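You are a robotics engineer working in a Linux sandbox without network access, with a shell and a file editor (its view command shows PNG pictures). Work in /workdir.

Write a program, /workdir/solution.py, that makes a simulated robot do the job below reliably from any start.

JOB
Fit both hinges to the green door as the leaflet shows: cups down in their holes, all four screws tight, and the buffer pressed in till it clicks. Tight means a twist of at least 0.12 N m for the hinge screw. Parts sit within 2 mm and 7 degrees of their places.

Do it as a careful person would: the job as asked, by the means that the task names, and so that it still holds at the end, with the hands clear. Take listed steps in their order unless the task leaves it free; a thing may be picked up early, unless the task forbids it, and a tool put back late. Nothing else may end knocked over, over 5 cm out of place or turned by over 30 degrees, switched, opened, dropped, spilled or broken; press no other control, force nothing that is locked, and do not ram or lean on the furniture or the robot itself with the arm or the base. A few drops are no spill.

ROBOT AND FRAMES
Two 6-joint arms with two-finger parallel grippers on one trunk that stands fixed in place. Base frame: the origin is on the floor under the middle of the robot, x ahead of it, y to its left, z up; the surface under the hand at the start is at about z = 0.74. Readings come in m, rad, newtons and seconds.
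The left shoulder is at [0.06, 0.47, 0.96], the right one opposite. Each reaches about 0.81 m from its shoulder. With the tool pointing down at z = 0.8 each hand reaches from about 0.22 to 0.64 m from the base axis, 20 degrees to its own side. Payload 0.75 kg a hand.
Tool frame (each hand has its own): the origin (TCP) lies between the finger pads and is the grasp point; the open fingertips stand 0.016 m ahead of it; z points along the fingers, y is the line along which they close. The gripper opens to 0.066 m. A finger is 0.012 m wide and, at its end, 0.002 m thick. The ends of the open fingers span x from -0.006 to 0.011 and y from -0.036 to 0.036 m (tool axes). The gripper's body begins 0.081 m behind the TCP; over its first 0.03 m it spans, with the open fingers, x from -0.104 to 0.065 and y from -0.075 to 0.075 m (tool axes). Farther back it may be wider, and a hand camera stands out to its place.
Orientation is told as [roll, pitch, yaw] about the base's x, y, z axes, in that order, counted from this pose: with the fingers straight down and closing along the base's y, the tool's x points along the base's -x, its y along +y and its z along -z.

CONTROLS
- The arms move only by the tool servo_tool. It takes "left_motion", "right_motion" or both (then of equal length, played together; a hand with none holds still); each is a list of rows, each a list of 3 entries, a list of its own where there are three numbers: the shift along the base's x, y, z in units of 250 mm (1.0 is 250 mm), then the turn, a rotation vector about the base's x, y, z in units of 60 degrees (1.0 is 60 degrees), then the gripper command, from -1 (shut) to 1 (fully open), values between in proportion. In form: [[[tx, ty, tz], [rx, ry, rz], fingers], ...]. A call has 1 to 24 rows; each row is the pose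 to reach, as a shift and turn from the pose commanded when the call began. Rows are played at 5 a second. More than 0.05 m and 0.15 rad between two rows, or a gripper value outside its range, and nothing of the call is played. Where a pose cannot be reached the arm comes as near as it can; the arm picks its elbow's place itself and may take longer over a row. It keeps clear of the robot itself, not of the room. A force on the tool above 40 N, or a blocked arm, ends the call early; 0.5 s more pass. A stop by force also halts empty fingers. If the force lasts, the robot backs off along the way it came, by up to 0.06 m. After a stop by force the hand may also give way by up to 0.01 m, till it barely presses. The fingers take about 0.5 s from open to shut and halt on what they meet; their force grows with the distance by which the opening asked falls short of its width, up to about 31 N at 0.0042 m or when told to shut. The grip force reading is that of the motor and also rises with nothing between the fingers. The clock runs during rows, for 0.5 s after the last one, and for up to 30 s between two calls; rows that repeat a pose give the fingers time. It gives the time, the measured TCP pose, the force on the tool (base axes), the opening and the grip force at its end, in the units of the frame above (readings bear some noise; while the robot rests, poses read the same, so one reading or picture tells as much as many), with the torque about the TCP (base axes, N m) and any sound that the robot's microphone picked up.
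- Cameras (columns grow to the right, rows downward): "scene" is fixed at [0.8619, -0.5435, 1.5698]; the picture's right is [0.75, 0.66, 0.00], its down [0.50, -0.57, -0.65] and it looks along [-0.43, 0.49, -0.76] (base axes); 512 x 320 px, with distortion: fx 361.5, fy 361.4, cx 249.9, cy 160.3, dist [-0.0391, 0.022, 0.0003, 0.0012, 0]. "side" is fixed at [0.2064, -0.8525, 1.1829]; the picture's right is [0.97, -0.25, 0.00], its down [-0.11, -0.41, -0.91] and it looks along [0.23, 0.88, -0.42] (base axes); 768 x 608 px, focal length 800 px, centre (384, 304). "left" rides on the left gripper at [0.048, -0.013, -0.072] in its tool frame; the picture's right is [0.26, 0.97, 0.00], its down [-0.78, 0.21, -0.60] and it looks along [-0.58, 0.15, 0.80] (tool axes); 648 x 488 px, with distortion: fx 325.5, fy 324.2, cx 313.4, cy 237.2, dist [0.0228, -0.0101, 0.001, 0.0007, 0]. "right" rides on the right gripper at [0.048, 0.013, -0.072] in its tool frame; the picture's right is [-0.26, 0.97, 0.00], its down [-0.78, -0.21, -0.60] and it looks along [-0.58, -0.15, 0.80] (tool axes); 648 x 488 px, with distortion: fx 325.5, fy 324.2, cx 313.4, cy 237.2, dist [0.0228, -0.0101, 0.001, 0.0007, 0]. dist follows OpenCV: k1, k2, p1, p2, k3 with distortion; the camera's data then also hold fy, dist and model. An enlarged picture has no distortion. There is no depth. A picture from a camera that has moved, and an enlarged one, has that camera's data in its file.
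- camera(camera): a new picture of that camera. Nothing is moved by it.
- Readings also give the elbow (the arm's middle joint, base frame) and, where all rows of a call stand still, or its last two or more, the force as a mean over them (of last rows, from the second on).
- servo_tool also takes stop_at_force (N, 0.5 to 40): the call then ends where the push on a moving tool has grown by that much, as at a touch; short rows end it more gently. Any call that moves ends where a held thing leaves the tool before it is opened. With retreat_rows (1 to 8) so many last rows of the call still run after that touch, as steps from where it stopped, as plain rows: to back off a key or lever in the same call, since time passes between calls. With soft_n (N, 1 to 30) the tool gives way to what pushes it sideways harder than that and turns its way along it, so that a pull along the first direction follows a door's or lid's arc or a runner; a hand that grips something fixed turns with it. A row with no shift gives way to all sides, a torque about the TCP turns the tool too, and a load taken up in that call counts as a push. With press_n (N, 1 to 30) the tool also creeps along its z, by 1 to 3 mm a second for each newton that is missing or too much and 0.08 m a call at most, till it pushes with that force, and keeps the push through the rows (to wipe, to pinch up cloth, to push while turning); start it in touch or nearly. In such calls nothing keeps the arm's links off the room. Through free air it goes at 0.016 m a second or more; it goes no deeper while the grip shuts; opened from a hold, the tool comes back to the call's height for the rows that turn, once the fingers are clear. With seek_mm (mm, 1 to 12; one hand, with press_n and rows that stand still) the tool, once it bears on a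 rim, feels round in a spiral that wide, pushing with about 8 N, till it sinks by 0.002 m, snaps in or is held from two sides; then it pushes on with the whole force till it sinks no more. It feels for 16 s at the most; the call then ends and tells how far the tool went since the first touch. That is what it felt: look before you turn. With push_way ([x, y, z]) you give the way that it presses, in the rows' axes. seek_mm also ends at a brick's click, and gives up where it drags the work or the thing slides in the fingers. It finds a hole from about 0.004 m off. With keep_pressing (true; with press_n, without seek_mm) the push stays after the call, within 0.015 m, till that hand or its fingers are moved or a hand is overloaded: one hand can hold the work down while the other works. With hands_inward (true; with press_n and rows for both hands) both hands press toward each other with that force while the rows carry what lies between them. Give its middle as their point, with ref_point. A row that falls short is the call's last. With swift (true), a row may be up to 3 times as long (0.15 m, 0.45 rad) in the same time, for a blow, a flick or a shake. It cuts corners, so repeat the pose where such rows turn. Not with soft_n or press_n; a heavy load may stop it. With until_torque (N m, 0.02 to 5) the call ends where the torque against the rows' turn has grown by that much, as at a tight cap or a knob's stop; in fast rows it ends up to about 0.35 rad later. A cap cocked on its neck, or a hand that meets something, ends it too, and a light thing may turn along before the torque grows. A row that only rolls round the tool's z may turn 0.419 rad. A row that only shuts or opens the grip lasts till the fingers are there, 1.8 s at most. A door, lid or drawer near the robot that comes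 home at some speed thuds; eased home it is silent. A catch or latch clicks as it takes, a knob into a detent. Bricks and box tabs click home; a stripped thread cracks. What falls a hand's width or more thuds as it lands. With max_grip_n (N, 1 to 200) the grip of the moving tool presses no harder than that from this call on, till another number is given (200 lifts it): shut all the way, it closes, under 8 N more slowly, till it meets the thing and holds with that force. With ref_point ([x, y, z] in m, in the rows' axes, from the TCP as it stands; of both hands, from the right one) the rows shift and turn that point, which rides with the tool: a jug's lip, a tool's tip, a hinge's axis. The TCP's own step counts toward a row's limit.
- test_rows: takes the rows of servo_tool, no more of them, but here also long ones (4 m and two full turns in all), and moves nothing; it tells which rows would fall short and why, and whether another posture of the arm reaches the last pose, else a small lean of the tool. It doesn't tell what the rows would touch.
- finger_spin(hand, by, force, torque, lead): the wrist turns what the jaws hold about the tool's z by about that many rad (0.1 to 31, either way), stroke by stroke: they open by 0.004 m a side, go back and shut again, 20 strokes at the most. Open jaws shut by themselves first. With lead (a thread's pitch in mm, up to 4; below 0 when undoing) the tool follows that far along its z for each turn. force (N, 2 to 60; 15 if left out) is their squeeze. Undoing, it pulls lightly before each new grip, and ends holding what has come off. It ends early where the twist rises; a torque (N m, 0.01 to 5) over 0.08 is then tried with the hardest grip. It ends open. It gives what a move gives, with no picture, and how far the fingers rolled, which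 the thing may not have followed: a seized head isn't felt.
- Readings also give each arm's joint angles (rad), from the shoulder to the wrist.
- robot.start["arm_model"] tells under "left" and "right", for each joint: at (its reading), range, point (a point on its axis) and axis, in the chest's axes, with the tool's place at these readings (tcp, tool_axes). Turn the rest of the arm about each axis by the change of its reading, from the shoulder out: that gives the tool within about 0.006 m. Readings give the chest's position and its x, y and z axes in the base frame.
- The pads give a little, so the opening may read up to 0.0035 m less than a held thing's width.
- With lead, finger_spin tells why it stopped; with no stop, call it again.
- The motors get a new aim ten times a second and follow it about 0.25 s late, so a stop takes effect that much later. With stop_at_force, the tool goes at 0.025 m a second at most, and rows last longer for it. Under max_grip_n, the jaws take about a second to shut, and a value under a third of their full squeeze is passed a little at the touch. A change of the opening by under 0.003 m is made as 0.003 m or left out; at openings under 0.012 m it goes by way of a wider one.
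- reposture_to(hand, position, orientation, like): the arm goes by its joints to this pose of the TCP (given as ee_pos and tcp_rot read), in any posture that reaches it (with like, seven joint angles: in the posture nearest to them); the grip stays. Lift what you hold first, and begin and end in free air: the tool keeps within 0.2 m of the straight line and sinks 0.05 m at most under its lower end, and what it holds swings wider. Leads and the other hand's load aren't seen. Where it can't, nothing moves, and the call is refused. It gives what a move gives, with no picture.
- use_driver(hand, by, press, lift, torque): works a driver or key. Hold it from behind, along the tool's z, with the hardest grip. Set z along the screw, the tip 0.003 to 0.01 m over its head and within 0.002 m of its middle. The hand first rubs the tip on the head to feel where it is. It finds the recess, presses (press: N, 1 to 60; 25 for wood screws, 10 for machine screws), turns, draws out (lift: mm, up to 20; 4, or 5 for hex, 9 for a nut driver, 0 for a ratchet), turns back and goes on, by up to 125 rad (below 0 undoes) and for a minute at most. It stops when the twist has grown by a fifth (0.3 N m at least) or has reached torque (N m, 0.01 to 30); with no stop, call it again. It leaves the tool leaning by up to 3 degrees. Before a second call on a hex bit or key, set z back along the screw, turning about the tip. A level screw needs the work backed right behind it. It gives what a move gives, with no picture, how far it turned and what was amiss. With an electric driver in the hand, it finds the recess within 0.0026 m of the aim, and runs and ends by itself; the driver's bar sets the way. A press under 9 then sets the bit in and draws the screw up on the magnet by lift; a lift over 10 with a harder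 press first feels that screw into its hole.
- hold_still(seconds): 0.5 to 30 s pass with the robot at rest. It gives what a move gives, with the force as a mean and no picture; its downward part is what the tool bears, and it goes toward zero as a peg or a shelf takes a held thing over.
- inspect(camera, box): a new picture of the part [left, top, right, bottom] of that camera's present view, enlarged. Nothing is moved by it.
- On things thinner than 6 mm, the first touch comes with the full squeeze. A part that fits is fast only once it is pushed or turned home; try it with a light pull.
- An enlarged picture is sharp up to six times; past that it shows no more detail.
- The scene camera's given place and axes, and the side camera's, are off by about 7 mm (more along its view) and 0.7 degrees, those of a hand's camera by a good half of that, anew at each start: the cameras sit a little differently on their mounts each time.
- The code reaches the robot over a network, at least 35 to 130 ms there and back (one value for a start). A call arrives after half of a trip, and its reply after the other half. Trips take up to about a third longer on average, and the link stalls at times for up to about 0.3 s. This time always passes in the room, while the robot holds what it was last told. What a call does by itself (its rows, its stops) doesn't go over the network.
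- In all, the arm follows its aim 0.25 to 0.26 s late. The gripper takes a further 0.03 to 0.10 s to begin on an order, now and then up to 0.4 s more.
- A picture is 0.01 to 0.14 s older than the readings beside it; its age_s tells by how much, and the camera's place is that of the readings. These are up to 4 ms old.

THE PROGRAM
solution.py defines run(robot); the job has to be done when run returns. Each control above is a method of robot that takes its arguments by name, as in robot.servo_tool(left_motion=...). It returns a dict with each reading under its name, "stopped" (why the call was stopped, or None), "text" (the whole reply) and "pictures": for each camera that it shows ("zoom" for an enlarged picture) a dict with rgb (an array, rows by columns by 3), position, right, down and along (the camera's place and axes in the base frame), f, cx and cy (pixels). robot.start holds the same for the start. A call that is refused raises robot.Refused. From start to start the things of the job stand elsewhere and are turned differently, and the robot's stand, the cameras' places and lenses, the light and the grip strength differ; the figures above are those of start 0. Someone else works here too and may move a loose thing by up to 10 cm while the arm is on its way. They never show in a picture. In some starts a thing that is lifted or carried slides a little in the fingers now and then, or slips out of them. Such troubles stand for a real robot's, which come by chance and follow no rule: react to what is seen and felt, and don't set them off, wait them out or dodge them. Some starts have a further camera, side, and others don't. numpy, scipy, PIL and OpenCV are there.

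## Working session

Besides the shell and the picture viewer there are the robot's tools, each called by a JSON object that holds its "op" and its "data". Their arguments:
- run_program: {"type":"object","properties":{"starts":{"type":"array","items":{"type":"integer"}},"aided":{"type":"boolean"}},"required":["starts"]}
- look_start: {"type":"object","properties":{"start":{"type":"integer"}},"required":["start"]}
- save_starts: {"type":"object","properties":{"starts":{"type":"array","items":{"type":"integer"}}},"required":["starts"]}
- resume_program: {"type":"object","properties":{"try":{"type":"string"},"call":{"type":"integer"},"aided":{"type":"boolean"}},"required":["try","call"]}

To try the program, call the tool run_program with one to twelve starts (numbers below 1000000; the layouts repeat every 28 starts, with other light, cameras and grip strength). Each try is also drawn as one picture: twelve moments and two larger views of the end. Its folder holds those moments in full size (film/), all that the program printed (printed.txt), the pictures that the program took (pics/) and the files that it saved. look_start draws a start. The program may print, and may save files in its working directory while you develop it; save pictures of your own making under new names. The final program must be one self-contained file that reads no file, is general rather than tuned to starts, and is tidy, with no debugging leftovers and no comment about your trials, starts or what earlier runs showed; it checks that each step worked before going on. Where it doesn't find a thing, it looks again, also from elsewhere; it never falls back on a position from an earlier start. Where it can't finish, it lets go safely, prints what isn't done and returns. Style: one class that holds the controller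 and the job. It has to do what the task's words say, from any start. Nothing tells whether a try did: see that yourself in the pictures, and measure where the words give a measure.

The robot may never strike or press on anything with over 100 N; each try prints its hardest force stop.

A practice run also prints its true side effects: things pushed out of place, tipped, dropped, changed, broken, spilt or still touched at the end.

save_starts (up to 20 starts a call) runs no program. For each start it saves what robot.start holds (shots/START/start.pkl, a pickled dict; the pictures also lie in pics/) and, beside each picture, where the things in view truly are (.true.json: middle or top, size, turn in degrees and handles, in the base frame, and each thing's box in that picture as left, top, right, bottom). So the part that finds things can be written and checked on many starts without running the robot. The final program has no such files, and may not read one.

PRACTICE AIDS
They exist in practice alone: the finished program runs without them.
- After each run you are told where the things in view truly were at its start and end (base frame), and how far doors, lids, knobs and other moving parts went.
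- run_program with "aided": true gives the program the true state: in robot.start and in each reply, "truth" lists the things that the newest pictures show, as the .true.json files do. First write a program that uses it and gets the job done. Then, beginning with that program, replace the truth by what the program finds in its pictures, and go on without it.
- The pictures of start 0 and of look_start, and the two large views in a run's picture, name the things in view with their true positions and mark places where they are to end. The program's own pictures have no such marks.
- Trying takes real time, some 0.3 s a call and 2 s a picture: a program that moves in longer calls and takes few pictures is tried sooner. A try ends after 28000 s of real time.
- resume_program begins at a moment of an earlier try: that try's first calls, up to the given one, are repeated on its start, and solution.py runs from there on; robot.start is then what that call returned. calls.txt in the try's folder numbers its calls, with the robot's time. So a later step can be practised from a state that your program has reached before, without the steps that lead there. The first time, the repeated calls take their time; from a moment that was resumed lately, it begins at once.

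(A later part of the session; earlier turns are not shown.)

```bash
cd /workdir; cat src/f_handle.py
```

```text
    # ---- choosing grips

    def grip_costs(self, thing, poses, lift, boxes):
        """Postures and costs, by arm, pose and grip, for taking or leaving a thing at some poses."""
        kind = thing.kind
        tools = runs(kind, poses[:, None] @ np.array([grip.tool for grip in kind.grips]), lift)
        balls = hand_balls(kind.grips[-1].opening)
        joints, cost = zip(*(self.postures(arm, tools, balls, boxes) for arm in self.arms))
        return np.array(joints), np.array(cost)

    def free_places(self, thing):
        """Poses in which a thing can be laid on the door, and the risk of each."""
        kind = thing.kind
        places, risk = map(np.array, zip(*((self.door.pose @ resting(kind, rz(angle) @ kind.rests[k], x, y, 0), risk)
                                           for x, y in SPOTS for angle in circle(16) for k, risk in kind.places.items())))
        hulls = spread(places, kind.hull)
        free = np.all([box_distance(hulls, *box).min(1) > 0.03 for box in self.obstacles(thing, self.door)], 0)
        return places[free], risk[free]

    def prospects(self, thing, targets, lift):
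        """Places on the door to lay a thing down, and the cost still to come from each place and each grip."""
        kind, boxes = thing.kind, self.obstacles(thing)
        own = np.array([grip.cost for grip in kind.grips])
        direct = self.grip_costs(thing, np.array(targets), lift, boxes)[1].min(1)
        direct[:, [not grip.fine for grip in kind.grips]] = np.inf
        places, risk = self.free_places(thing)
        cost = self.grip_costs(thing, places, kind.lift, None)[1]
        balls = hand_balls(kind.grips[0].opening)
        for k, grip in enumerate(kind.grips):
            heights = (places @ grip.tool)[:, 2] @ np.c_[balls[:, :3], np.ones(len(balls))].T - balls[:, 3]
            cost[:, :, k] += shortfall(heights.min(1) + 0.004 - TABLE - BOARD, 0.014, 0.003)
        from_grip = direct
        for _ in range(3):
            from_place = (cost + own + from_grip[:, None]).min((0, 2)) + risk + REGRIP
            from_grip = np.minimum(direct, (cost + from_place[:, None]).min(1))
        return places, from_place, from_grip + own

    def choose_grip(self, thing, from_grip):
        """The arm, the grip, the tool's pose and the drawn-back posture with which to take a thing."""
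        poses, extra = stances(thing)
        joints, cost = self.grip_costs(thing, poses, self.lift(thing), self.obstacles(thing))
        cost = cost + from_grip[:, None] + extra[:, None] + thing.misses * self.rng.random(cost.shape) / 2
        a, p, g = np.unravel_index(cost.argmin(), cost.shape)
        if not np.isfinite(cost[a, p, g]):
            thing.lost, thing.misses = True, thing.misses + 1
            raise RuntimeError(f"no grip brings the {thing.kind.name} to its place")
        return self.arms[a], thing.kind.grips[g], poses[p] @ thing.kind.grips[g].tool, joints[a, p, g, 1]

    def choose_pose(self, arm, poses, lift, extra=0.0):
        """Cost, pose and lifted posture of the best of some poses for the held thing."""
        tools = runs(arm.held.kind, np.array(poses) @ inv(arm.grip.hold), lift)
        joints, cost = self.postures(arm, tools, hand_balls(arm.grip.opening), self.obstacles())
        best = np.argmin(cost + extra)
        return (cost + extra)[best], poses[best], joints[best, 2]

    def lift(self, thing):
        """How far a thing has to rise to come free."""
        return DRAW if thing.kind is DRIVER and thing.pose[2, 2] > 0.9 else thing.kind.lift

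    # ---- taking and leaving things

    def holder(self, thing):
        return next((arm for arm in self.arms if arm.held is thing), None)

    def take(self, thing, from_grip):
        """Grip a thing and lift it; nothing is taken if the last look shows it elsewhere."""
        kind = thing.kind
        arm, grip, planned, joints = self.choose_grip(thing, from_grip)
        self.travel(arm, joints, grip.opening)
        if not self.look_at(arm, thing):
            thing.misses += 1
            return
        goal = min(stances(thing)[0] @ grip.tool, key=lambda tool: norm(offset(tool, planned)[3:]))
        if norm(offset(goal, planned, grip.point) * np.repeat([1, 0.05], 3)) > 0.012:
            return
        way = goal[:3, 2] if kind.size > 0.05 else -UP
        short = shift(-way * (0.012 if kind.size < 0.05 else 0.02)) @ goal
        self.line(arm, short)
        self.settle(arm, short, grip.point, way, tries=2)
        self.arrive(arm, goal, grip.point, way, 0.002 * (kind.size < 0.05))
        self.fingers(arm, 0)
        if not kind.widths[0] < self.width(arm) < kind.widths[1]:
            thing.misses += 1
            self.fingers(arm, grip.opening)
            self.line(arm, shift(0, 0, 0.01) @ goal @ shift(0, 0, -kind.back))
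            return
        slip = untwist(shift(-grip.point) @ inv(self.tool(arm)) @ goal @ shift(grip.point)) * [0, 1, 0, 1, 0, 1]
        arm.grip = Record(**vars(grip), width=self.width(arm), first_score=0,
                          hold=shift(grip.point) @ twist(slip) @ shift(-grip.point) @ inv(grip.tool))
        arm.held, thing.seat, thing.fast = thing, None, False
        self.rise(arm, self.lift(thing))
        self.check_hold(arm)

    def check_hold(self, arm, picture=None):
        """See how the held thing sits in the fingers; returns whether that could be seen.

        In a picture of its own, a thing that fits much worse than at first is sought where it may have slid.
        """
        kind, grip, search_wide = arm.held.kind, arm.grip, picture is None
        picture = picture or self.picture(arm, carry(self.tool(arm) @ grip.hold, kind.middle), 1.3 * kind.size + 0.015)
        if kind.round:
            picture = Record(**{**vars(picture), "blinds": [], "cache": {}})
        pose, about = picture.tool @ grip.hold, picture.tool @ shift(grip.point)
        doubt = [0.1, 0.1, 0.1, 0.002, 0.0007, 0.001] if kind.round else [0.02, 0.05, 0.02, 0.002, 0.0005, 0.002]
        windows = np.array([4, 3, 2, 1.3, 0.8, 0.6]) * kind.reach
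        fit = track(picture, kind, pose, doubt, windows, about)
        if search_wide and fit.score < 0.7 * grip.first_score:
            down = about[:3, 1] * about[2, 1] - UP
            guesses = [shift(down * far) @ about @ ry(pivot * DEG) @ inv(about) @ pose
                       for far in np.linspace(-0.1, 0.45, 15) * kind.size for pivot in both_ways(0, 15, 30)[1:]]
            slid = max((track(picture, kind, guess, doubt, windows, about) for guess in guesses
                        if min(box_distance(about[:3, 3], guess @ at, half) for at, half in kind.boxes) < 0.005),
                       key=lambda fit: fit.score, default=fit)
            if slid.score > max(0.8 * grip.first_score, fit.score + 0.15):
                fit = slid
        arm.held.score = fit.score
        grip.first_score = grip.first_score or max(fit.score, 0.35)
        if fit.score > max(0.55 * grip.first_score, 0.3):
            grip.hold = inv(picture.tool) @ fit.pose
            return True
        return False

    def let_go(self, arm):
        """Ease the arm, open the fingers and draw the hand back."""
        thing = arm.held
        self.push(arm, self.tool(arm), arm.grip.point, 0, rows=1)
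        tool = self.tool(arm)
        thing.pose, arm.held = tool @ arm.grip.hold, None
        self.fingers(arm, arm.grip.opening)
        self.line(arm, shift(0, 0, 0.004) @ tool @ shift(0, 0, -thing.kind.back))

    def look_at(self, arm, thing):
        """See where a thing is that should be before the open hand; returns whether it was there."""
        middle = carry(thing.pose, thing.kind.middle)
        picture = self.picture(arm, middle, 1.3 * thing.kind.size + 0.02)
        if self.refine(picture, thing):
            return True
        thing.seat = None
        self.rise(arm, 0.03)
        self.find_again(thing)
        return False

    def set_down(self, arm, places, extra=0.0):
        """Lay the held thing down at the best of some places, let it go and see how it has come to rest."""
        thing = arm.held
        for _ in range(3):
            cost, pose, joints = self.choose_pose(arm, places, thing.kind.lift, extra)
            if not np.isfinite(cost):
                raise RuntimeError(f"there is no room to lay the {thing.kind.name} down")
            if self.carry_to(arm, joints):
                break
        goal, point = pose @ inv(arm.grip.hold), carry(arm.grip.hold, thing.kind.middle)
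        self.line(arm, shift(0, 0, 0.008) @ goal)
        self.settle(arm, shift(0, 0, 0.008) @ goal, point, tries=1)
        self.dab(arm, goal, point, deep=0.003)
        self.let_go(arm)
        self.look_at(arm, thing)

    def set_aside(self, arm):
        """Lay the held thing down on the door wherever that is easy."""
        self.set_down(arm, *self.free_places(arm.held))

    def carry_to(self, arm, joints):
        """Carry the held thing to a posture; returns whether it still sits in the fingers much as it did."""
        before = arm.grip.hold
        self.travel(arm, joints)
        self.check_hold(arm)
        change = offset(before, arm.grip.hold)
        return norm(change[:3]) < 0.006 and norm(change[3:]) < 8 * DEG

    def bring(self, thing, targets, lift):
        """Carry a thing to just over one of some poses, laying it down and taking it anew as needed."""
        for _ in range(12):
            arm = self.holder(thing)
            if not arm:
                self.prepare(thing)
                self.take(thing, self.prospects(thing, targets(), lift)[2])
                continue
            cost, pose, joints = self.choose_pose(arm, targets(), lift, 0 if arm.grip.fine else np.inf)
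            if cost > REGRIP:
                places, from_place, _ = self.prospects(thing, targets(), lift)
                detour = self.choose_pose(arm, places, thing.kind.lift, from_place)[0]
                if detour <= cost:
                    self.set_down(arm, places, from_place if np.isfinite(detour) else 0)
                    continue
            if self.carry_to(arm, joints):
                return arm, pose
        raise RuntimeError(f"the {thing.kind.name} does not come into a grip that serves")

    def prepare(self, thing):
        """Empty the hands, and find a thing that has gone astray."""
        for arm in self.arms:
            if arm.held:
                self.set_aside(arm)
        if thing.lost:
            self.find_again(thing)

    def sight_door(self, arm, place, radius):
        """With a thing in hand, look at a place on the door, stepping aside if the hand hides it."""
        here = self.tool(arm)
        steps = np.array([[0, 0, 0]] + [carry(rz(angle), [far, 0, up]) for far in (0.03, 0.06, 0.09, 0.12)
                                        for up in (0, 0.02) for angle in circle(12)])
        tools = np.array([[shift(step) @ here, here] for step in steps])
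        joints, cost = self.postures(arm, tools, self.balls(arm), self.obstacles())
        solids = finger_solids(np.eye(4), arm.grip.width) + [planes @ inv(arm.grip.hold) for planes in arm.held.kind.planes]
        camera, ring = arm.mount @ CAMERA[arm.name], place + lathe((radius / MM, 0), sides=8)
        for i, tool in enumerate(tools[:, 0]):
            points = carry(inv(tool), ring)
            x, y, z = carry(inv(camera), points).T
            cost[i] += 10 * norm(steps[i]) + 4 * np.mean(hidden(points, camera[:3, 3], solids) | (abs(x) > 0.85 * z) | (abs(y) > 0.65 * z))
        if cost.argmin():
            self.travel(arm, joints[cost.argmin(), 0])
        if not self.fit_door(self.picture(arm, place, 0.05 + 3 * radius), place):
            self.door.lost = True
            raise RuntimeError("the door is not where it was")
```

```bash
cd /workdir; cat src/g_job.py; cat dev/hx.py dev/exp.py dev/ed.py solution.py build.sh
```

```text
    # ---- the door

    def touch(self, places, opening, extra=0.0):
        """Bring empty fingertips close over the best of some places; returns the arm, the pose and the tool's point."""
        ways = touches(opening)
        tools = np.array([[[shift(place + up * UP) @ way.tool for up in (0.002, 0.03)] for way in ways] for place in places])
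        boxes = self.obstacles(self.door, *(thing for thing in self.things if thing.kind is BUFFER and thing.seat is not None))
        joints, cost = map(np.array, zip(*(self.postures(arm, tools, hand_balls(opening), boxes) for arm in self.arms)))
        cost += np.reshape(extra, (-1, 1)) + [way.cost for way in ways]
        a, p, w = np.unravel_index(cost.argmin(), cost.shape)
        if not np.isfinite(cost[a, p, w]):
            raise RuntimeError("no fingertip reaches the place to be pressed")
        self.travel(self.arms[a], joints[a, p, w, 1], opening)
        return self.arms[a], shift(places[p]) @ ways[w].tool, ways[w].point

    def in_the_way(self, way):
        """The things on the table that the door would meet if it were shifted so."""
        pose, half = DOOR.boxes[0]
        return [thing for thing in self.things if not self.on_door(carry(thing.pose, thing.kind.middle)) and any(
            box_distance(carry(thing.pose, thing.kind.points[::5]), shift(way * part) @ self.door.pose @ pose, half).min() < 0.008
            for part in (0.5, 1))]

    def slide_door(self, way):
        """Shift the door by pressing on it ahead of its middle and drawing it along."""
        self.prepare(self.door)
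        for thing in self.in_the_way(way):
            if thing.kind in (HINGE, SCREW, BUFFER):
                self.clear_away(thing)
        target = self.door.pose[:3, 3] + way * min(1, 0.04 / norm(way))
        way, start = target - self.door.pose[:3, 3], self.door.pose[:3, 3].copy()
        spots = [(ahead, aside) for ahead in (0.03, 0.05, 0.07) for aside in (-0.04, -0.02, 0, 0.02, 0.04)]
        places = [start + (way * ahead + np.cross(UP, way) * aside) / norm(way) for ahead, aside in spots]
        arm, goal, point = self.touch(places, 0.04, [40 * abs(aside) - 5 * ahead for ahead, aside in spots])
        self.line(arm, shift(0, 0, 0.003) @ goal)
        self.push(arm, goal, point, 30)
        self.door.lost = True
        self.push(arm, shift(way * (1 + 0.006 / norm(way))) @ goal, point, 30)
        self.push(arm, self.tool(arm), point, 0)
        self.rise(arm, 0.04)
        self.move_door(shift(way) @ self.door.pose)
        self.find_door()
        self.drawn += self.door.pose[:3, 3] - start
        if norm(self.door.pose[:3, 3] - start) < 0.3 * norm(way):
            raise RuntimeError("the door does not slide")

    def clear_away(self, thing):
        """Take a small part off the table and lay it on the door."""
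        for _ in range(6):
            self.prepare(thing)
            self.take(thing, self.prospects(thing, [self.door.pose], thing.kind.lift)[2] * 0)
            if self.holder(thing):
                return self.set_aside(self.holder(thing))
        raise RuntimeError(f"a {thing.kind.name} stays in the door's way")

    def draw_door_near(self):
        """Shift the door, as little as will do, until both cups are within easy reach."""
        ways = [np.array([x, y, 0]) for x in np.arange(-0.055, 0.001, 0.005) for y in np.arange(-0.1, 0.101, 0.005)]
        cost = [8 * max(overreach(shift(way) @ self.door.pose), 0) + norm(way) for way in ways]
        ways = sorted(zip(cost, ways), key=lambda pair: pair[0])[:60]
        self.slide_door(min(ways, key=lambda pair: pair[0] + sum(
            0.004 if thing.kind in (SCREW, BUFFER) else 0.04 for thing in self.in_the_way(pair[1])))[1])

    # ---- hinges

    def seated(self, hinge, cup):
        """Look at a hinge from above; returns whether its cup is down in the hole, and how far it is turned."""
        place = carry(self.door.pose, cup[:3, 3])
        arm = self.look_from_above(place + 0.01 * UP, (20, 10, 30, 40, 50), but=hinge)
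        picture = self.picture(arm, place + 0.015 * UP, 0.13)
        self.door.lost = not self.fit_door(picture, place)
        fit = self.follow_edges(picture, hinge, self.door.pose @ cup, [0.03, 0.03, 0.06, 0.002, 0.002, 0.003], (4, 3, 2, 1, 0.6))
        error = untwist(inv(self.door.pose @ cup) @ fit.pose)
        hinge.score, hinge.error = fit.score, error
        hinge.lost = fit.score < HINGE.least or norm(error[:2]) > 0.04 or norm(error[3:]) > 0.003
        if not hinge.lost:
            hinge.pose = self.door.pose @ cup @ rz(error[2])
        return not (hinge.lost or self.door.lost), error[2]

    def fit_hinge(self, cup):
        """Put a hinge's cup down into its hole, the arm toward the door's edge."""
        hinge = self.next_part(HINGE, cup)
        arm, pose = self.bring(hinge, lambda: [self.door.pose @ cup], HINGE.lift)
        self.sight_door(arm, pose[:3, 3], CUP_RADIUS)
        goal, point = self.door.pose @ cup @ inv(arm.grip.hold), carry(arm.grip.hold, [0, 0, -CUP_DEPTH])
        self.line(arm, shift(0, 0, HINGE.lift) @ goal)
        self.settle(arm, shift(0, 0, CUP_DEPTH + 0.005) @ goal, point)
        for aside in search(0.0025, 0.005):
            miss = self.dab(arm, shift(aside + CUP_DEPTH * UP) @ goal, point, deep=0.007)
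            if miss[2] < -0.004:
                self.push(arm, shift((aside + miss) * [1, 1, 0]) @ goal, point, 8)
                break
        else:
            self.rise(arm, HINGE.lift)
            self.set_aside(arm)
            raise RuntimeError("the cup does not find its hole")
        self.let_go(arm)
        down, turned = self.seated(hinge, cup)
        if not down or abs(turned) > 1.6 * DEG:
            raise RuntimeError("the hinge does not sit right")
        hinge.seat = inv(self.door.pose) @ hinge.pose

    # ---- screws and buffer

    def tip_over(self, arm, hole):
        """Where the held thing's tip is from a hole, by one picture of both."""
        place = carry(self.door.pose, hole[:3, 3])
        picture = self.picture(arm, place + 0.008 * UP, 0.07)
        self.check_hold(arm, picture)
        self.fit_door(picture, place, 0.5)
        return (picture.tool @ arm.grip.hold - self.door.pose @ hole)[:3, 3]

    def stand(self, kind, hole):
        """Stand a screw or the buffer upright in the mouth of its hole."""
        thing = self.next_part(kind, hole)
        arm, pose = self.bring(thing, lambda: rolled(self.door.pose @ hole), kind.lift)
        seat = inv(self.door.pose) @ pose
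        self.sight_door(arm, pose[:3, 3], 0.012)

        def goal(aside):
            return shift(aside) @ self.door.pose @ seat @ inv(arm.grip.hold), arm.grip.hold[:3, 3]

        self.line(arm, goal(kind.lift * UP)[0])
        self.settle(arm, *goal(0.007 * UP))
        self.tip_over(arm, hole)
        for aside in search(0.0012, 0.0024):
            self.dab(arm, *goal(aside), deep=0.004)
            tip = self.tip_over(arm, hole)
            if tip[2] + 0.6 * norm(tip[:2]) < kind.mouth:
                break
        else:
            self.rise(arm, kind.lift)
            self.set_aside(arm)
            raise RuntimeError(f"the {kind.name} does not find its hole")
        self.let_go(arm)
        thing.seat = hole
        thing.lost = not self.stands(arm, thing)

    def stands(self, arm, thing, depth=0.0):
        """See whether a screw or the buffer is upright in its hole, at about this depth, and take note of its pose."""
        kind, place = thing.kind, (self.door.pose @ thing.seat)[:3, 3]
        picture = self.picture(arm, place + 0.006 * UP, 0.07)
        self.fit_door(picture, place)
        upright = self.door.pose @ thing.seat @ shift(0, 0, depth)
        others = [(DOOR, self.door.pose)] + [(other.kind, other.pose) for other in self.things if other.kind is HINGE]
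        fit = track(picture, kind, upright, [0.1, 0.1, 0.001, 0.0007, 0.0007, 0.002], (2.5, 1.5, 1, 0.6), upright, others)
        thing.score, thing.error = fit.score, untwist(inv(upright) @ fit.pose)
        if fit.score > kind.least and fit.pose[2, 2] > 0.96 and norm((fit.pose - upright)[:2, 3]) < 0.0025:
            thing.pose, thing.lost = fit.pose, False
            return True
        return False

    def look_again(self, thing):
        """Find out whether a screw or the buffer is still in its hole, and how deep."""
        self.prepare(self.door)
        place = (self.door.pose @ thing.seat)[:3, 3]
        for chance in (0, 2):
            arm = self.look_from_above(place + 0.008 * UP, (50, 40, 60), chance=chance, but=thing)
            if any(self.stands(arm, thing, depth) for depth in (0, -0.004, -0.008, -0.011)):
                return
        thing.seat = None

    def aim_bit(self, arm, screw):
        """See the driver's bit and the screw's head in one picture."""
        picture = self.picture(arm, carry(screw.pose, RECESS), 0.06)
        driver = picture.tool @ arm.grip.hold
        fit = track(picture, BIT, driver, [0.006, 0.008, 0.005, 0.0005, 0.0003, 0.0005], (2, 1.3, 0.8, 0.5),
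                    picture.tool @ shift(arm.grip.point))
        self.driver.score = fit.score
        if fit.score > 0.4:
            arm.grip.hold = inv(picture.tool) @ fit.pose
        fit = track(picture, SCREW, screw.pose, [0.04, 0.04, 0.001, 0.003, 0.003, 0.0003], (5, 3, 2, 1, 0.6),
                    shift(carry(screw.pose, RECESS)), [(DRIVER, picture.tool @ arm.grip.hold)])
        screw.score = fit.score
        if fit.score < SCREW.least:
            return False
        screw.pose = fit.pose
        return True

    def drive(self, hole):
        """Run a standing screw in with the electric driver until it is tight."""
        screw = self.part_in(hole)
        arm, pose = self.bring(self.driver, lambda: rolled(shift(carry(screw.pose, RECESS) - 0.006 * UP)), DRIVER.lift + 0.006)

        def goal(height):
            return shift(carry(screw.pose, RECESS) + height * UP) @ rz(heading(pose)) @ inv(arm.grip.hold), arm.grip.hold[:3, 3]

        for height in (0.018, 0.009):
            self.settle(arm, *goal(height), tries=2)
            if not self.aim_bit(arm, screw):
                screw.lost = self.door.lost = True
                raise RuntimeError("the screw is not seen under the bit")
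        for _ in range(4):
            miss = self.dab(arm, *goal(0), deep=0.003)
            if miss[2] < 0.0013 and norm(miss[:2]) < 0.002:
                break
        bottom, still, self.clicked = (self.door.pose @ hole)[2, 3] + TIGHT + RECESS[2], 0, False
        for force in np.minimum(np.arange(14, 70, 4), 30):
            still = (still + 1) * (self.bear_down(arm, *goal(0), force) < 0.0004)
            if self.clicked or force == 30 and still >= 3:
                break
        left = carry(self.tool(arm), arm.grip.hold[:3, 3])[2] - bottom
        self.bear_down(arm, *goal(0), 0)
        self.rise(arm, DRIVER.lift)
        screw.left = left
        screw.pose = self.door.pose @ hole @ shift(0, 0, TIGHT + max(left, 0))
        screw.fast = self.clicked and left < 0.002
        if not screw.fast:
            raise RuntimeError("the screw has not gone down")

    def press_buffer(self):
        """Press the standing buffer home with the shut fingertips."""
        buffer = self.part_in(BUFFER_HOLE)
        self.prepare(buffer)
        top = carry(buffer.pose, BUFFER_TOP)
        arm, goal, point = self.touch([top], 0)
        self.settle(arm, shift(0, 0, 0.006) @ goal, point)
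        self.dab(arm, goal, point, deep=0.002)
        self.clicked = False
        for force in range(12, 53, 5):
            self.bear_down(arm, goal, point, force)
            left = carry(self.tool(arm), point)[2] - self.door.pose[2, 3] - HOME - BUFFER_TOP[2]
            if self.clicked:
                break
        self.bear_down(arm, goal, point, 0)
        self.rise(arm, 0.03)
        buffer.left = left
        buffer.fast = self.clicked and left < 0.002
        buffer.pose = self.door.pose @ BUFFER_HOLE @ shift(0, 0, HOME + max(left, 0))
        buffer.lost = not buffer.fast

    # ---- the driver's block

    def stow_driver(self):
        """Put the driver back into its block."""
        arm, pose = self.bring(self.driver, lambda: rolled(self.block.pose, both_ways(0, 6, 12, 18)), DRAW)
        mouth, seat = carry(self.block.pose, [0, 0, 0.064]), inv(self.block.pose) @ pose
        picture = self.picture(arm, mouth, 0.12)
        fit = track(picture, TOOL_BLOCK, self.block.pose, [1e-4, 1e-4, 0.03, 0.004, 0.004, 0.0006], (8, 5, 3, 1.5, 0.8),
                    shift(mouth), [(DRIVER, picture.tool @ arm.grip.hold)])
        self.block.score = fit.score
        if fit.count > 15:
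            self.block.pose = fit.pose
        goal, point = self.block.pose @ seat @ inv(arm.grip.hold), arm.grip.hold[:3, 3]
        self.settle(arm, shift(0, 0, 0.071) @ goal, point, tries=2)
        for aside in search(0.003, 0.006):
            miss = self.dab(arm, shift(aside + 0.064 * UP) @ goal, point, deep=0.008)
            if miss[2] < -0.005:
                break
        else:
            self.rise(arm, 0.02)
            raise RuntimeError("the bit does not find the hole in the block")
        self.line(arm, shift(aside + 0.004 * UP) @ goal, 0.008)
        self.push(arm, shift(aside) @ goal, point, 4)
        self.let_go(arm)
        self.look_at(arm, self.driver)
        self.driver.fast = self.driver.pose[2, 2] > 0.98 and norm((self.driver.pose - self.block.pose)[:3, 3]) < 0.012

    # ---- the whole job

    def next_part(self, kind, seat):
        """The loose part of a kind that is to go to a seat: the one in hand, or else the nearest easy one."""
        place = (self.door.pose @ seat)[:3, 3]
        return min((thing for thing in self.things if thing.kind is kind and thing.seat is None),
                   key=lambda thing: norm(thing.pose[:3, 3] - place) + 0.1 * thing.misses - 9 * bool(self.holder(thing)))

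    def part_in(self, seat):
        return next((thing for thing in self.things if thing.seat is not None and norm((thing.seat - seat)[:2, 3]) < 0.005), None)

    def pending(self):
        """What is still to be done, in order: each a description, a method and its arguments."""
        if not self.surveyed:
            return [("find the parts and the tools", self.survey)]
        looks = [("find the door", self.find_door)] * self.door.lost
        looks += [(f"see whether a {thing.kind.name} is in its hole", self.look_again, thing)
                  for thing in self.things if thing.lost and thing.seat is not None]
        work = [(f"fit hinge {i + 1}", self.fit_hinge, cup) for i, cup in enumerate(CUPS) if not self.part_in(cup)]
        screws = [self.part_in(pilot) for pilot in PILOTS]
        work += [(f"set screw {i + 1}", self.stand, SCREW, PILOTS[i]) for i in (2, 3, 0, 1) if not screws[i]]
        work += [(f"tighten screw {i + 1}", self.drive, PILOTS[i]) for i in range(4) if not (screws[i] and screws[i].fast)]
        if work and overreach(self.door.pose) > 0.016:
            work.insert(0, ("draw the door within reach", self.draw_door_near))
        if not self.driver.fast:
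            work.append(("put the driver back", self.stow_driver))
        buffer = self.part_in(BUFFER_HOLE)
        if not buffer:
            work.append(("set the buffer", self.stand, BUFFER, BUFFER_HOLE))
        if not (buffer and buffer.fast):
            work.append(("press the buffer in", self.press_buffer))
        if norm(self.drawn) > 0.04:
            work.append(("shift the door back", self.slide_door, self.drawn * (0.02 / norm(self.drawn) - 1)))
        return looks + work

    def attempt(self, method, *arguments):
        """Try a step; if it fails, say why and get the hands clear."""
        try:
            method(*arguments)
        except RuntimeError as trouble:
            self.report(trouble)
            for arm in self.arms:
                if not arm.parked:
                    with suppress(RuntimeError):
                        self.rise(arm, DRAW if arm.held is self.driver else 0.03)

    def report(self, trouble):
        print(trouble)

    def run(self):
        tries = Counter()
        while (steps := self.pending()) and tries[steps[0][0]] < TRIES:
            tries[steps[0][0]] += 1
            self.attempt(*steps[0][1:])
        if self.surveyed and not self.driver.fast:
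            self.attempt(self.stow_driver)
        for arm in self.arms:
            if arm.held:
                self.attempt(self.set_aside, arm)
            self.attempt(self.park, arm)
        for description, *_ in self.pending():
            print("not done:", description)


def run(robot):
    Fitter(robot).run()
import pickle,time,json,glob,traceback,os
from sol import *
import sol
np.set_printoptions(linewidth=200,suppress=True,precision=2)
def sheet(ims,name='a',cols=4,w=384):
    ims=[cv2.resize(np.ascontiguousarray(i if i.ndim==3 else np.dstack([i]*3)),(w,int(round(w*ims[0].shape[0]/ims[0].shape[1]))),interpolation=cv2.INTER_AREA) for i in ims]
    while len(ims)%cols: ims.append(ims[0]*0)
    cv2.imwrite('/workdir/tmp/'+name+'.png',np.vstack([np.hstack(ims[i:i+cols]) for i in range(0,len(ims),cols)])[...,::-1])
def log(*a):
    with open('log.txt','a') as f: print(*a,file=f)
def save(n,o): pickle.dump(o,open(n+'.pkl','wb'))
def load(n): return pickle.load(open(n,'rb'))
def start_no(): return int(os.getcwd().split('start')[-1])
def truths(s):
    th={}
    for f in glob.glob(f'/workdir/shots/{s%28}/pics/*.true.json'):
        for t in json.load(open(f))['things']: th[(t['name'],tuple(t['centre']))]=t
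    return list(th.values())
def offline(V):
    F=Fitter.__new__(Fitter); F.things=[]; F.door=F.unseen=None; F.rng=np.random.default_rng(0)
    F.arms=[Record(name=n,side=s,bias=np.zeros(6),mount=np.eye(4),views=v,held=None,opening=OPEN,trim=np.zeros(6)) for (n,s),v in zip(SIDES.items(),V)]; return F
def draw(p,kind,T,im=None,col=(255,0,0)):
    im=p.rgb.copy() if im is None else im
    for u in edges(p,kind,T)[1]:
        if abs(u).max()<3000: cv2.circle(im,tuple(u.round().astype(int).tolist()),1,col,-1)
    return im
def true_pose(t):
    c=np.array(t['centre']); n=t['name']
    if n=='concealed hinge': K,A=HINGE,rz((t['yaw']+90)*DEG)@ry(t['tilt']*DEG)
    elif n=='hinge screw': K,A=SCREW,rz(t['yaw']*DEG)@ry(t['tilt']*DEG)
    elif n=='door buffer': K,A=BUFFER,rz(t['yaw']*DEG)@ry(t['tilt']*DEG)
    elif n=='electric cross screwdriver': return DRIVER,shift(c-[0,0,.153])@rz((t['yaw']+90)*DEG)
    elif n=='hinge block': return HINGE_BLOCK,shift(c[:2],TABLE)@rz((t['yaw']+90)*DEG)
    elif n=='screw block': return SCREW_BLOCK,shift(c[:2],TABLE)@rz((t['yaw']+90)*DEG)
    elif n=='wall unit door': return DOOR,shift(c[:2],TABLE+BOARD)@rz((t['yaw']+90)*DEG)
    else: return None,None
    return K,shift(c-carry(A,K.middle))@A
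class Dev(Fitter):
    """harness: remembers truths and pictures"""
    def __init__(s,robot):
        s.th={}; s.dabs=[]; s.pics=[]; s.n=0; super().__init__(robot); s.t0=time.time()
    def call(s,c,**a):
        r=super().call(c,**a); s.n+=1
        if c=='inspect' and 'truth' in r: s.now=r['truth']
        return r
    def picture(s,arm,point=None,size=None):
        p=super().picture(arm,point,size); s.pics.append(p); p.truth=getattr(s,'now',[]); p.point=point; p.arm=arm.name; p.n=s.n; return p
    def err(s,thing,truth=None):
        c=[(norm(carry(T,K.middle)-carry(thing.pose,K.middle)),T,t) for t in (truth or s.pics[-1].truth) for K,T in [true_pose(t)] if K is thing.kind]
        if not c: return 'no truth'
        d,T,t=min(c,key=lambda c:c[0]); K=thing.kind
        ang=np.arccos(np.clip(T[:3,2]@thing.pose[:3,2],-1,1))/DEG
        return '%s d=%s axis %.1f yaw %.1f (tilt %s)'%(K.name,((carry(thing.pose,K.middle)-carry(T,K.middle))*1e3).round(1),ang,((heading(thing.pose)-heading(T))/DEG+180)%360-180,t['tilt'])
    def dump(s,name='state'):
        for a in s.arms: a.views=[]
        save(name,Record(arms=s.arms,things=s.things,door=s.door,driver=s.driver,block=s.block,n=s.n,dabs=s.dabs,drawn=s.drawn))
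def relink(S):
    K={k.name:k for k in (DOOR,HINGE,SCREW,BUFFER,DRIVER,TOOL_BLOCK,HINGE_BLOCK,SCREW_BLOCK,LEAFLET)}
    for t in S.things+[S.door]: t.kind=K[t.kind.name]; t.lost=getattr(t,'lost',False); t.fast=getattr(t,'fast',False)
    return S
import functools
def traced(cls,*names):
    for n in names:
        def mk(f,n):
            def g(s,*a,**k):
                r=f(s,*a,**k); getattr(s,'on_'+n)(r,*a,**k); return r
            return g
        setattr(cls,n,mk(getattr(cls,n),n))
def mm(v): return (np.asarray(v)*1e3).round(1)
class Trace(Dev):
    verbose=True
    def lg(s,*a): log('%3d'%s.n,*a)
    def tag(s,*items):
        s.pics[-1].over=getattr(s.pics[-1],'over',[])+[(k.name,T) for k,T in items if T is not None]
    def on_examine(s,r,arm,thing,point,*a):
        s.tag((thing.kind,thing.pose))
        if not r or s.unseen is None and len(s.things)>11: s.lg('examine',thing.kind.name,mm(point).round(),r,'%.2f'%thing.score)
    def on_refine(s,r,p,thing): s.tag((thing.kind,thing.pose)); s.lg('refine',thing.kind.name,r,'%.2f'%thing.score,'pic',len(s.pics)-1)
    def on_check_hold(s,r,arm,*a):
        s.tag((arm.held.kind,s.pics[-1].tool@arm.grip.hold)); x=untwist(shift(-arm.grip.point)@arm.grip.hold@arm.grip.tool@shift(arm.grip.point))
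        s.lg('hold',r,'%.2f'%arm.held.score,'w %.1f'%(s.width(arm)*1e3),(x[:3]/DEG).round(1),mm(x[3:]),'pic',len(s.pics)-1)
    def on_fit_door(s,r,*a): s.tag((DOOR,s.door.pose)); s.lg('door',r,'%.2f'%s.door.score,mm(s.door.pose[:2,3]),'%.2f'%(heading(s.door.pose)/DEG),'pic',len(s.pics)-1)
    def on_choose_grip(s,r,thing,fg): arm,g,T,q=r; s.lg('grip',thing.kind.name,arm.name,'fine' if g.fine else 'rough','z',g.tool[:3,2].round(2),'x',g.tool[:3,0].round(1),'q',q.round(1))
    def on_dab(s,r,arm,goal,point,way=None,deep=0,**k):
        s.dabs.append((arm.name,goal,np.array(point),way,deep,k.get('gain',.6),r,arm.trim.copy(),s.joints(arm),arm.held and arm.held.kind.name,s.n))
        if s.verbose: s.lg('   dab',mm(r),'deep',deep,s.readings.get('sounds') or '')
    def on_set_down(s,r,arm,*a): s.lg('set down')
    def tr(s,name,near):
        c=[t for t in s.pics[-1].truth if t['name']==name]
        return min(((t['centre'],t['tilt']) for t in c),key=lambda t:norm(np.array(t[0])-near),default=None)
    def on_tip_over(s,r,arm,hole): s.lg('tip',None if r is None else mm(r),s.tr('hinge screw' if arm.held.kind is SCREW else 'door buffer',s.tool(arm)[:3,3]))
    def on_stands(s,r,arm,t,*a): s.tag((t.kind,t.pose)); s.lg('stands',r,'%.2f'%t.score,(t.error[:2]/DEG).round(1),mm(t.error[3:]),s.tr('hinge screw' if t.kind is SCREW else 'door buffer',t.pose[:3,3]),'pic',len(s.pics)-1)
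    def on_aim_bit(s,r,arm,t):
        T=s.pics[-1].tool@arm.grip.hold; s.tag((BIT,T),(SCREW,t.pose)); s.lg('aim',r,'bit %.2f screw %.2f'%(s.driver.score,t.score),mm(T[:3,3]-carry(t.pose,RECESS)),'pic',len(s.pics)-1)
    def on_bear_down(s,r,arm,goal,point,force,*a):
        if s.verbose: s.lg('   bear',force,'sank %.1f'%(r*1e3),mm(offset(goal,s.tool(arm),point)[:3]),'F',s.readings[arm.name+'_wrist_force'],[l for l in s.readings['text'].split('\n') if 'heard' in l.lower()],s.readings.get('heard'))
    def on_seated(s,r,h,cup): s.tag((HINGE,h.pose)); e=getattr(h,'error',np.zeros(6)); s.lg('seated',r[0],'%.2f'%h.score,(e[:3]/DEG).round(1),mm(e[3:]),[ (t['centre'],t['yaw'],t['tilt']) for t in s.pics[-1].truth if t['name'] in ('concealed hinge','wall unit door')])
    def report(s,e): s.lg('FAIL',e)
    def attempt(s,m,*a):
        s.lg('STEP',s.pending()[0][0] if s.pending() else '',m.__name__,'t=%.0f real=%.0f'%(s.readings['t'],time.time()-s.t0))
        super().attempt(m,*a); s.flush()
    def flush(s):
        for i,p in enumerate(s.pics):
            if p is not None and not getattr(p,'stored',0):
                p.stored=1; q=Record(**{**vars(p),'cache':{}}); q.rgb=cv2.imencode('.jpg',p.rgb,[1,95])[1]; save('p%03d'%i,q)
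            if p is not None and i<len(s.pics)-2: s.pics[i]=None
    def restore(s,path):
        S=relink(load(path)); lens=[a.lens for a in s.arms]
        s.arms,s.things,s.door,s.driver,s.block,s.n=S.arms,S.things,S.door,S.driver,S.block,S.n; s.drawn=getattr(S,'drawn',s.drawn)
    def __init__(s,robot):
        if 'left' not in robot.start.get('pictures',{}): robot.start.setdefault('pictures',{}).update(left=None,right=None)
        super().__init__(robot)
    def check(s,name):
        pics,s.pics=s.pics,[]; s.dump(name); s.pics=pics; s.lg('CHECKPOINT',name)
traced(Trace,'examine','refine','check_hold','fit_door','choose_grip','dab','set_down','seated','tip_over','stands','aim_bit','bear_down')
def pic(run,i):
    p=load(glob.glob(f'/workdir/runs/{run}*')[0]+'/p%03d.pkl'%i); p.rgb=cv2.imdecode(p.rgb,1); return p
def show(run,idx,cols=4,w=480):
    K={k.name:k for k in (DOOR,HINGE,SCREW,BUFFER,DRIVER,BIT,TOOL_BLOCK)}; ims=[]
    for i in idx:
        r,i=i if isinstance(i,tuple) else (run,i)
        p=pic(r,i); im=p.rgb.copy()
        for (n,T),c in zip(getattr(p,'over',[])[::-1],((255,0,0),(0,0,255),(0,255,255))): draw(p,K[n],T,im,c)
        cv2.putText(im,str(i),(5,30),0,1,(255,255,0),2); ims.append(im)
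    sheet(ims,cols=cols,w=w)
def revive(run,name='state'):
    S=relink(load(glob.glob(f'/workdir/runs/{run}*')[0]+f'/{name}.pkl'))
    F=offline([[],[]]); F.arms,F.things,F.door,F.driver,F.block,F.unseen=S.arms,S.things,S.door,S.driver,S.block,None
    F.joints=lambda arm:PARKED; return F
from hx import *
def run(robot):
    F=Trace(robot)
    try: F.run()
    except Exception: log(traceback.format_exc()[-1200:])
    log('END',[s[0] for s in F.pending()],F.n,'calls','real %.0f'%(time.time()-F.t0),F.readings['t']); F.flush(); F.dump()
def sub(path, old, new, count=1):
    path='/workdir/src/'+path if not path.startswith('/') else path
    s=open(path).read()
    assert s.count(old)>=1, (path, old)
    open(path,'w').write(s.replace(old,new,count))
def redef(path, name, new):
    "replace a method or function (by name) with new text"
    import re
    path='/workdir/src/'+path; L=open(path).read().split('\n')
    i=next(k for k,l in enumerate(L) if re.match(r'\s*def '+name+r'\(',l)); ind=len(L[i])-len(L[i].lstrip())
    j=i+1
    while j<len(L) and (not L[j].strip() or len(L[j])-len(L[j].lstrip())>ind): j+=1
    while not L[j-1].strip(): j-=1
    open(path,'w').write('\n'.join(L[:i]+(new.strip('\n').split('\n') if new.strip() else [])+L[j+(not new.strip()):]))
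import sys; sys.path.insert(0,'/workdir/dev')
exec(open('/workdir/dev/exp.py').read())
#!/bin/bash
cd /workdir; cat src/[a-z]_*.py > dev/sol.py
```

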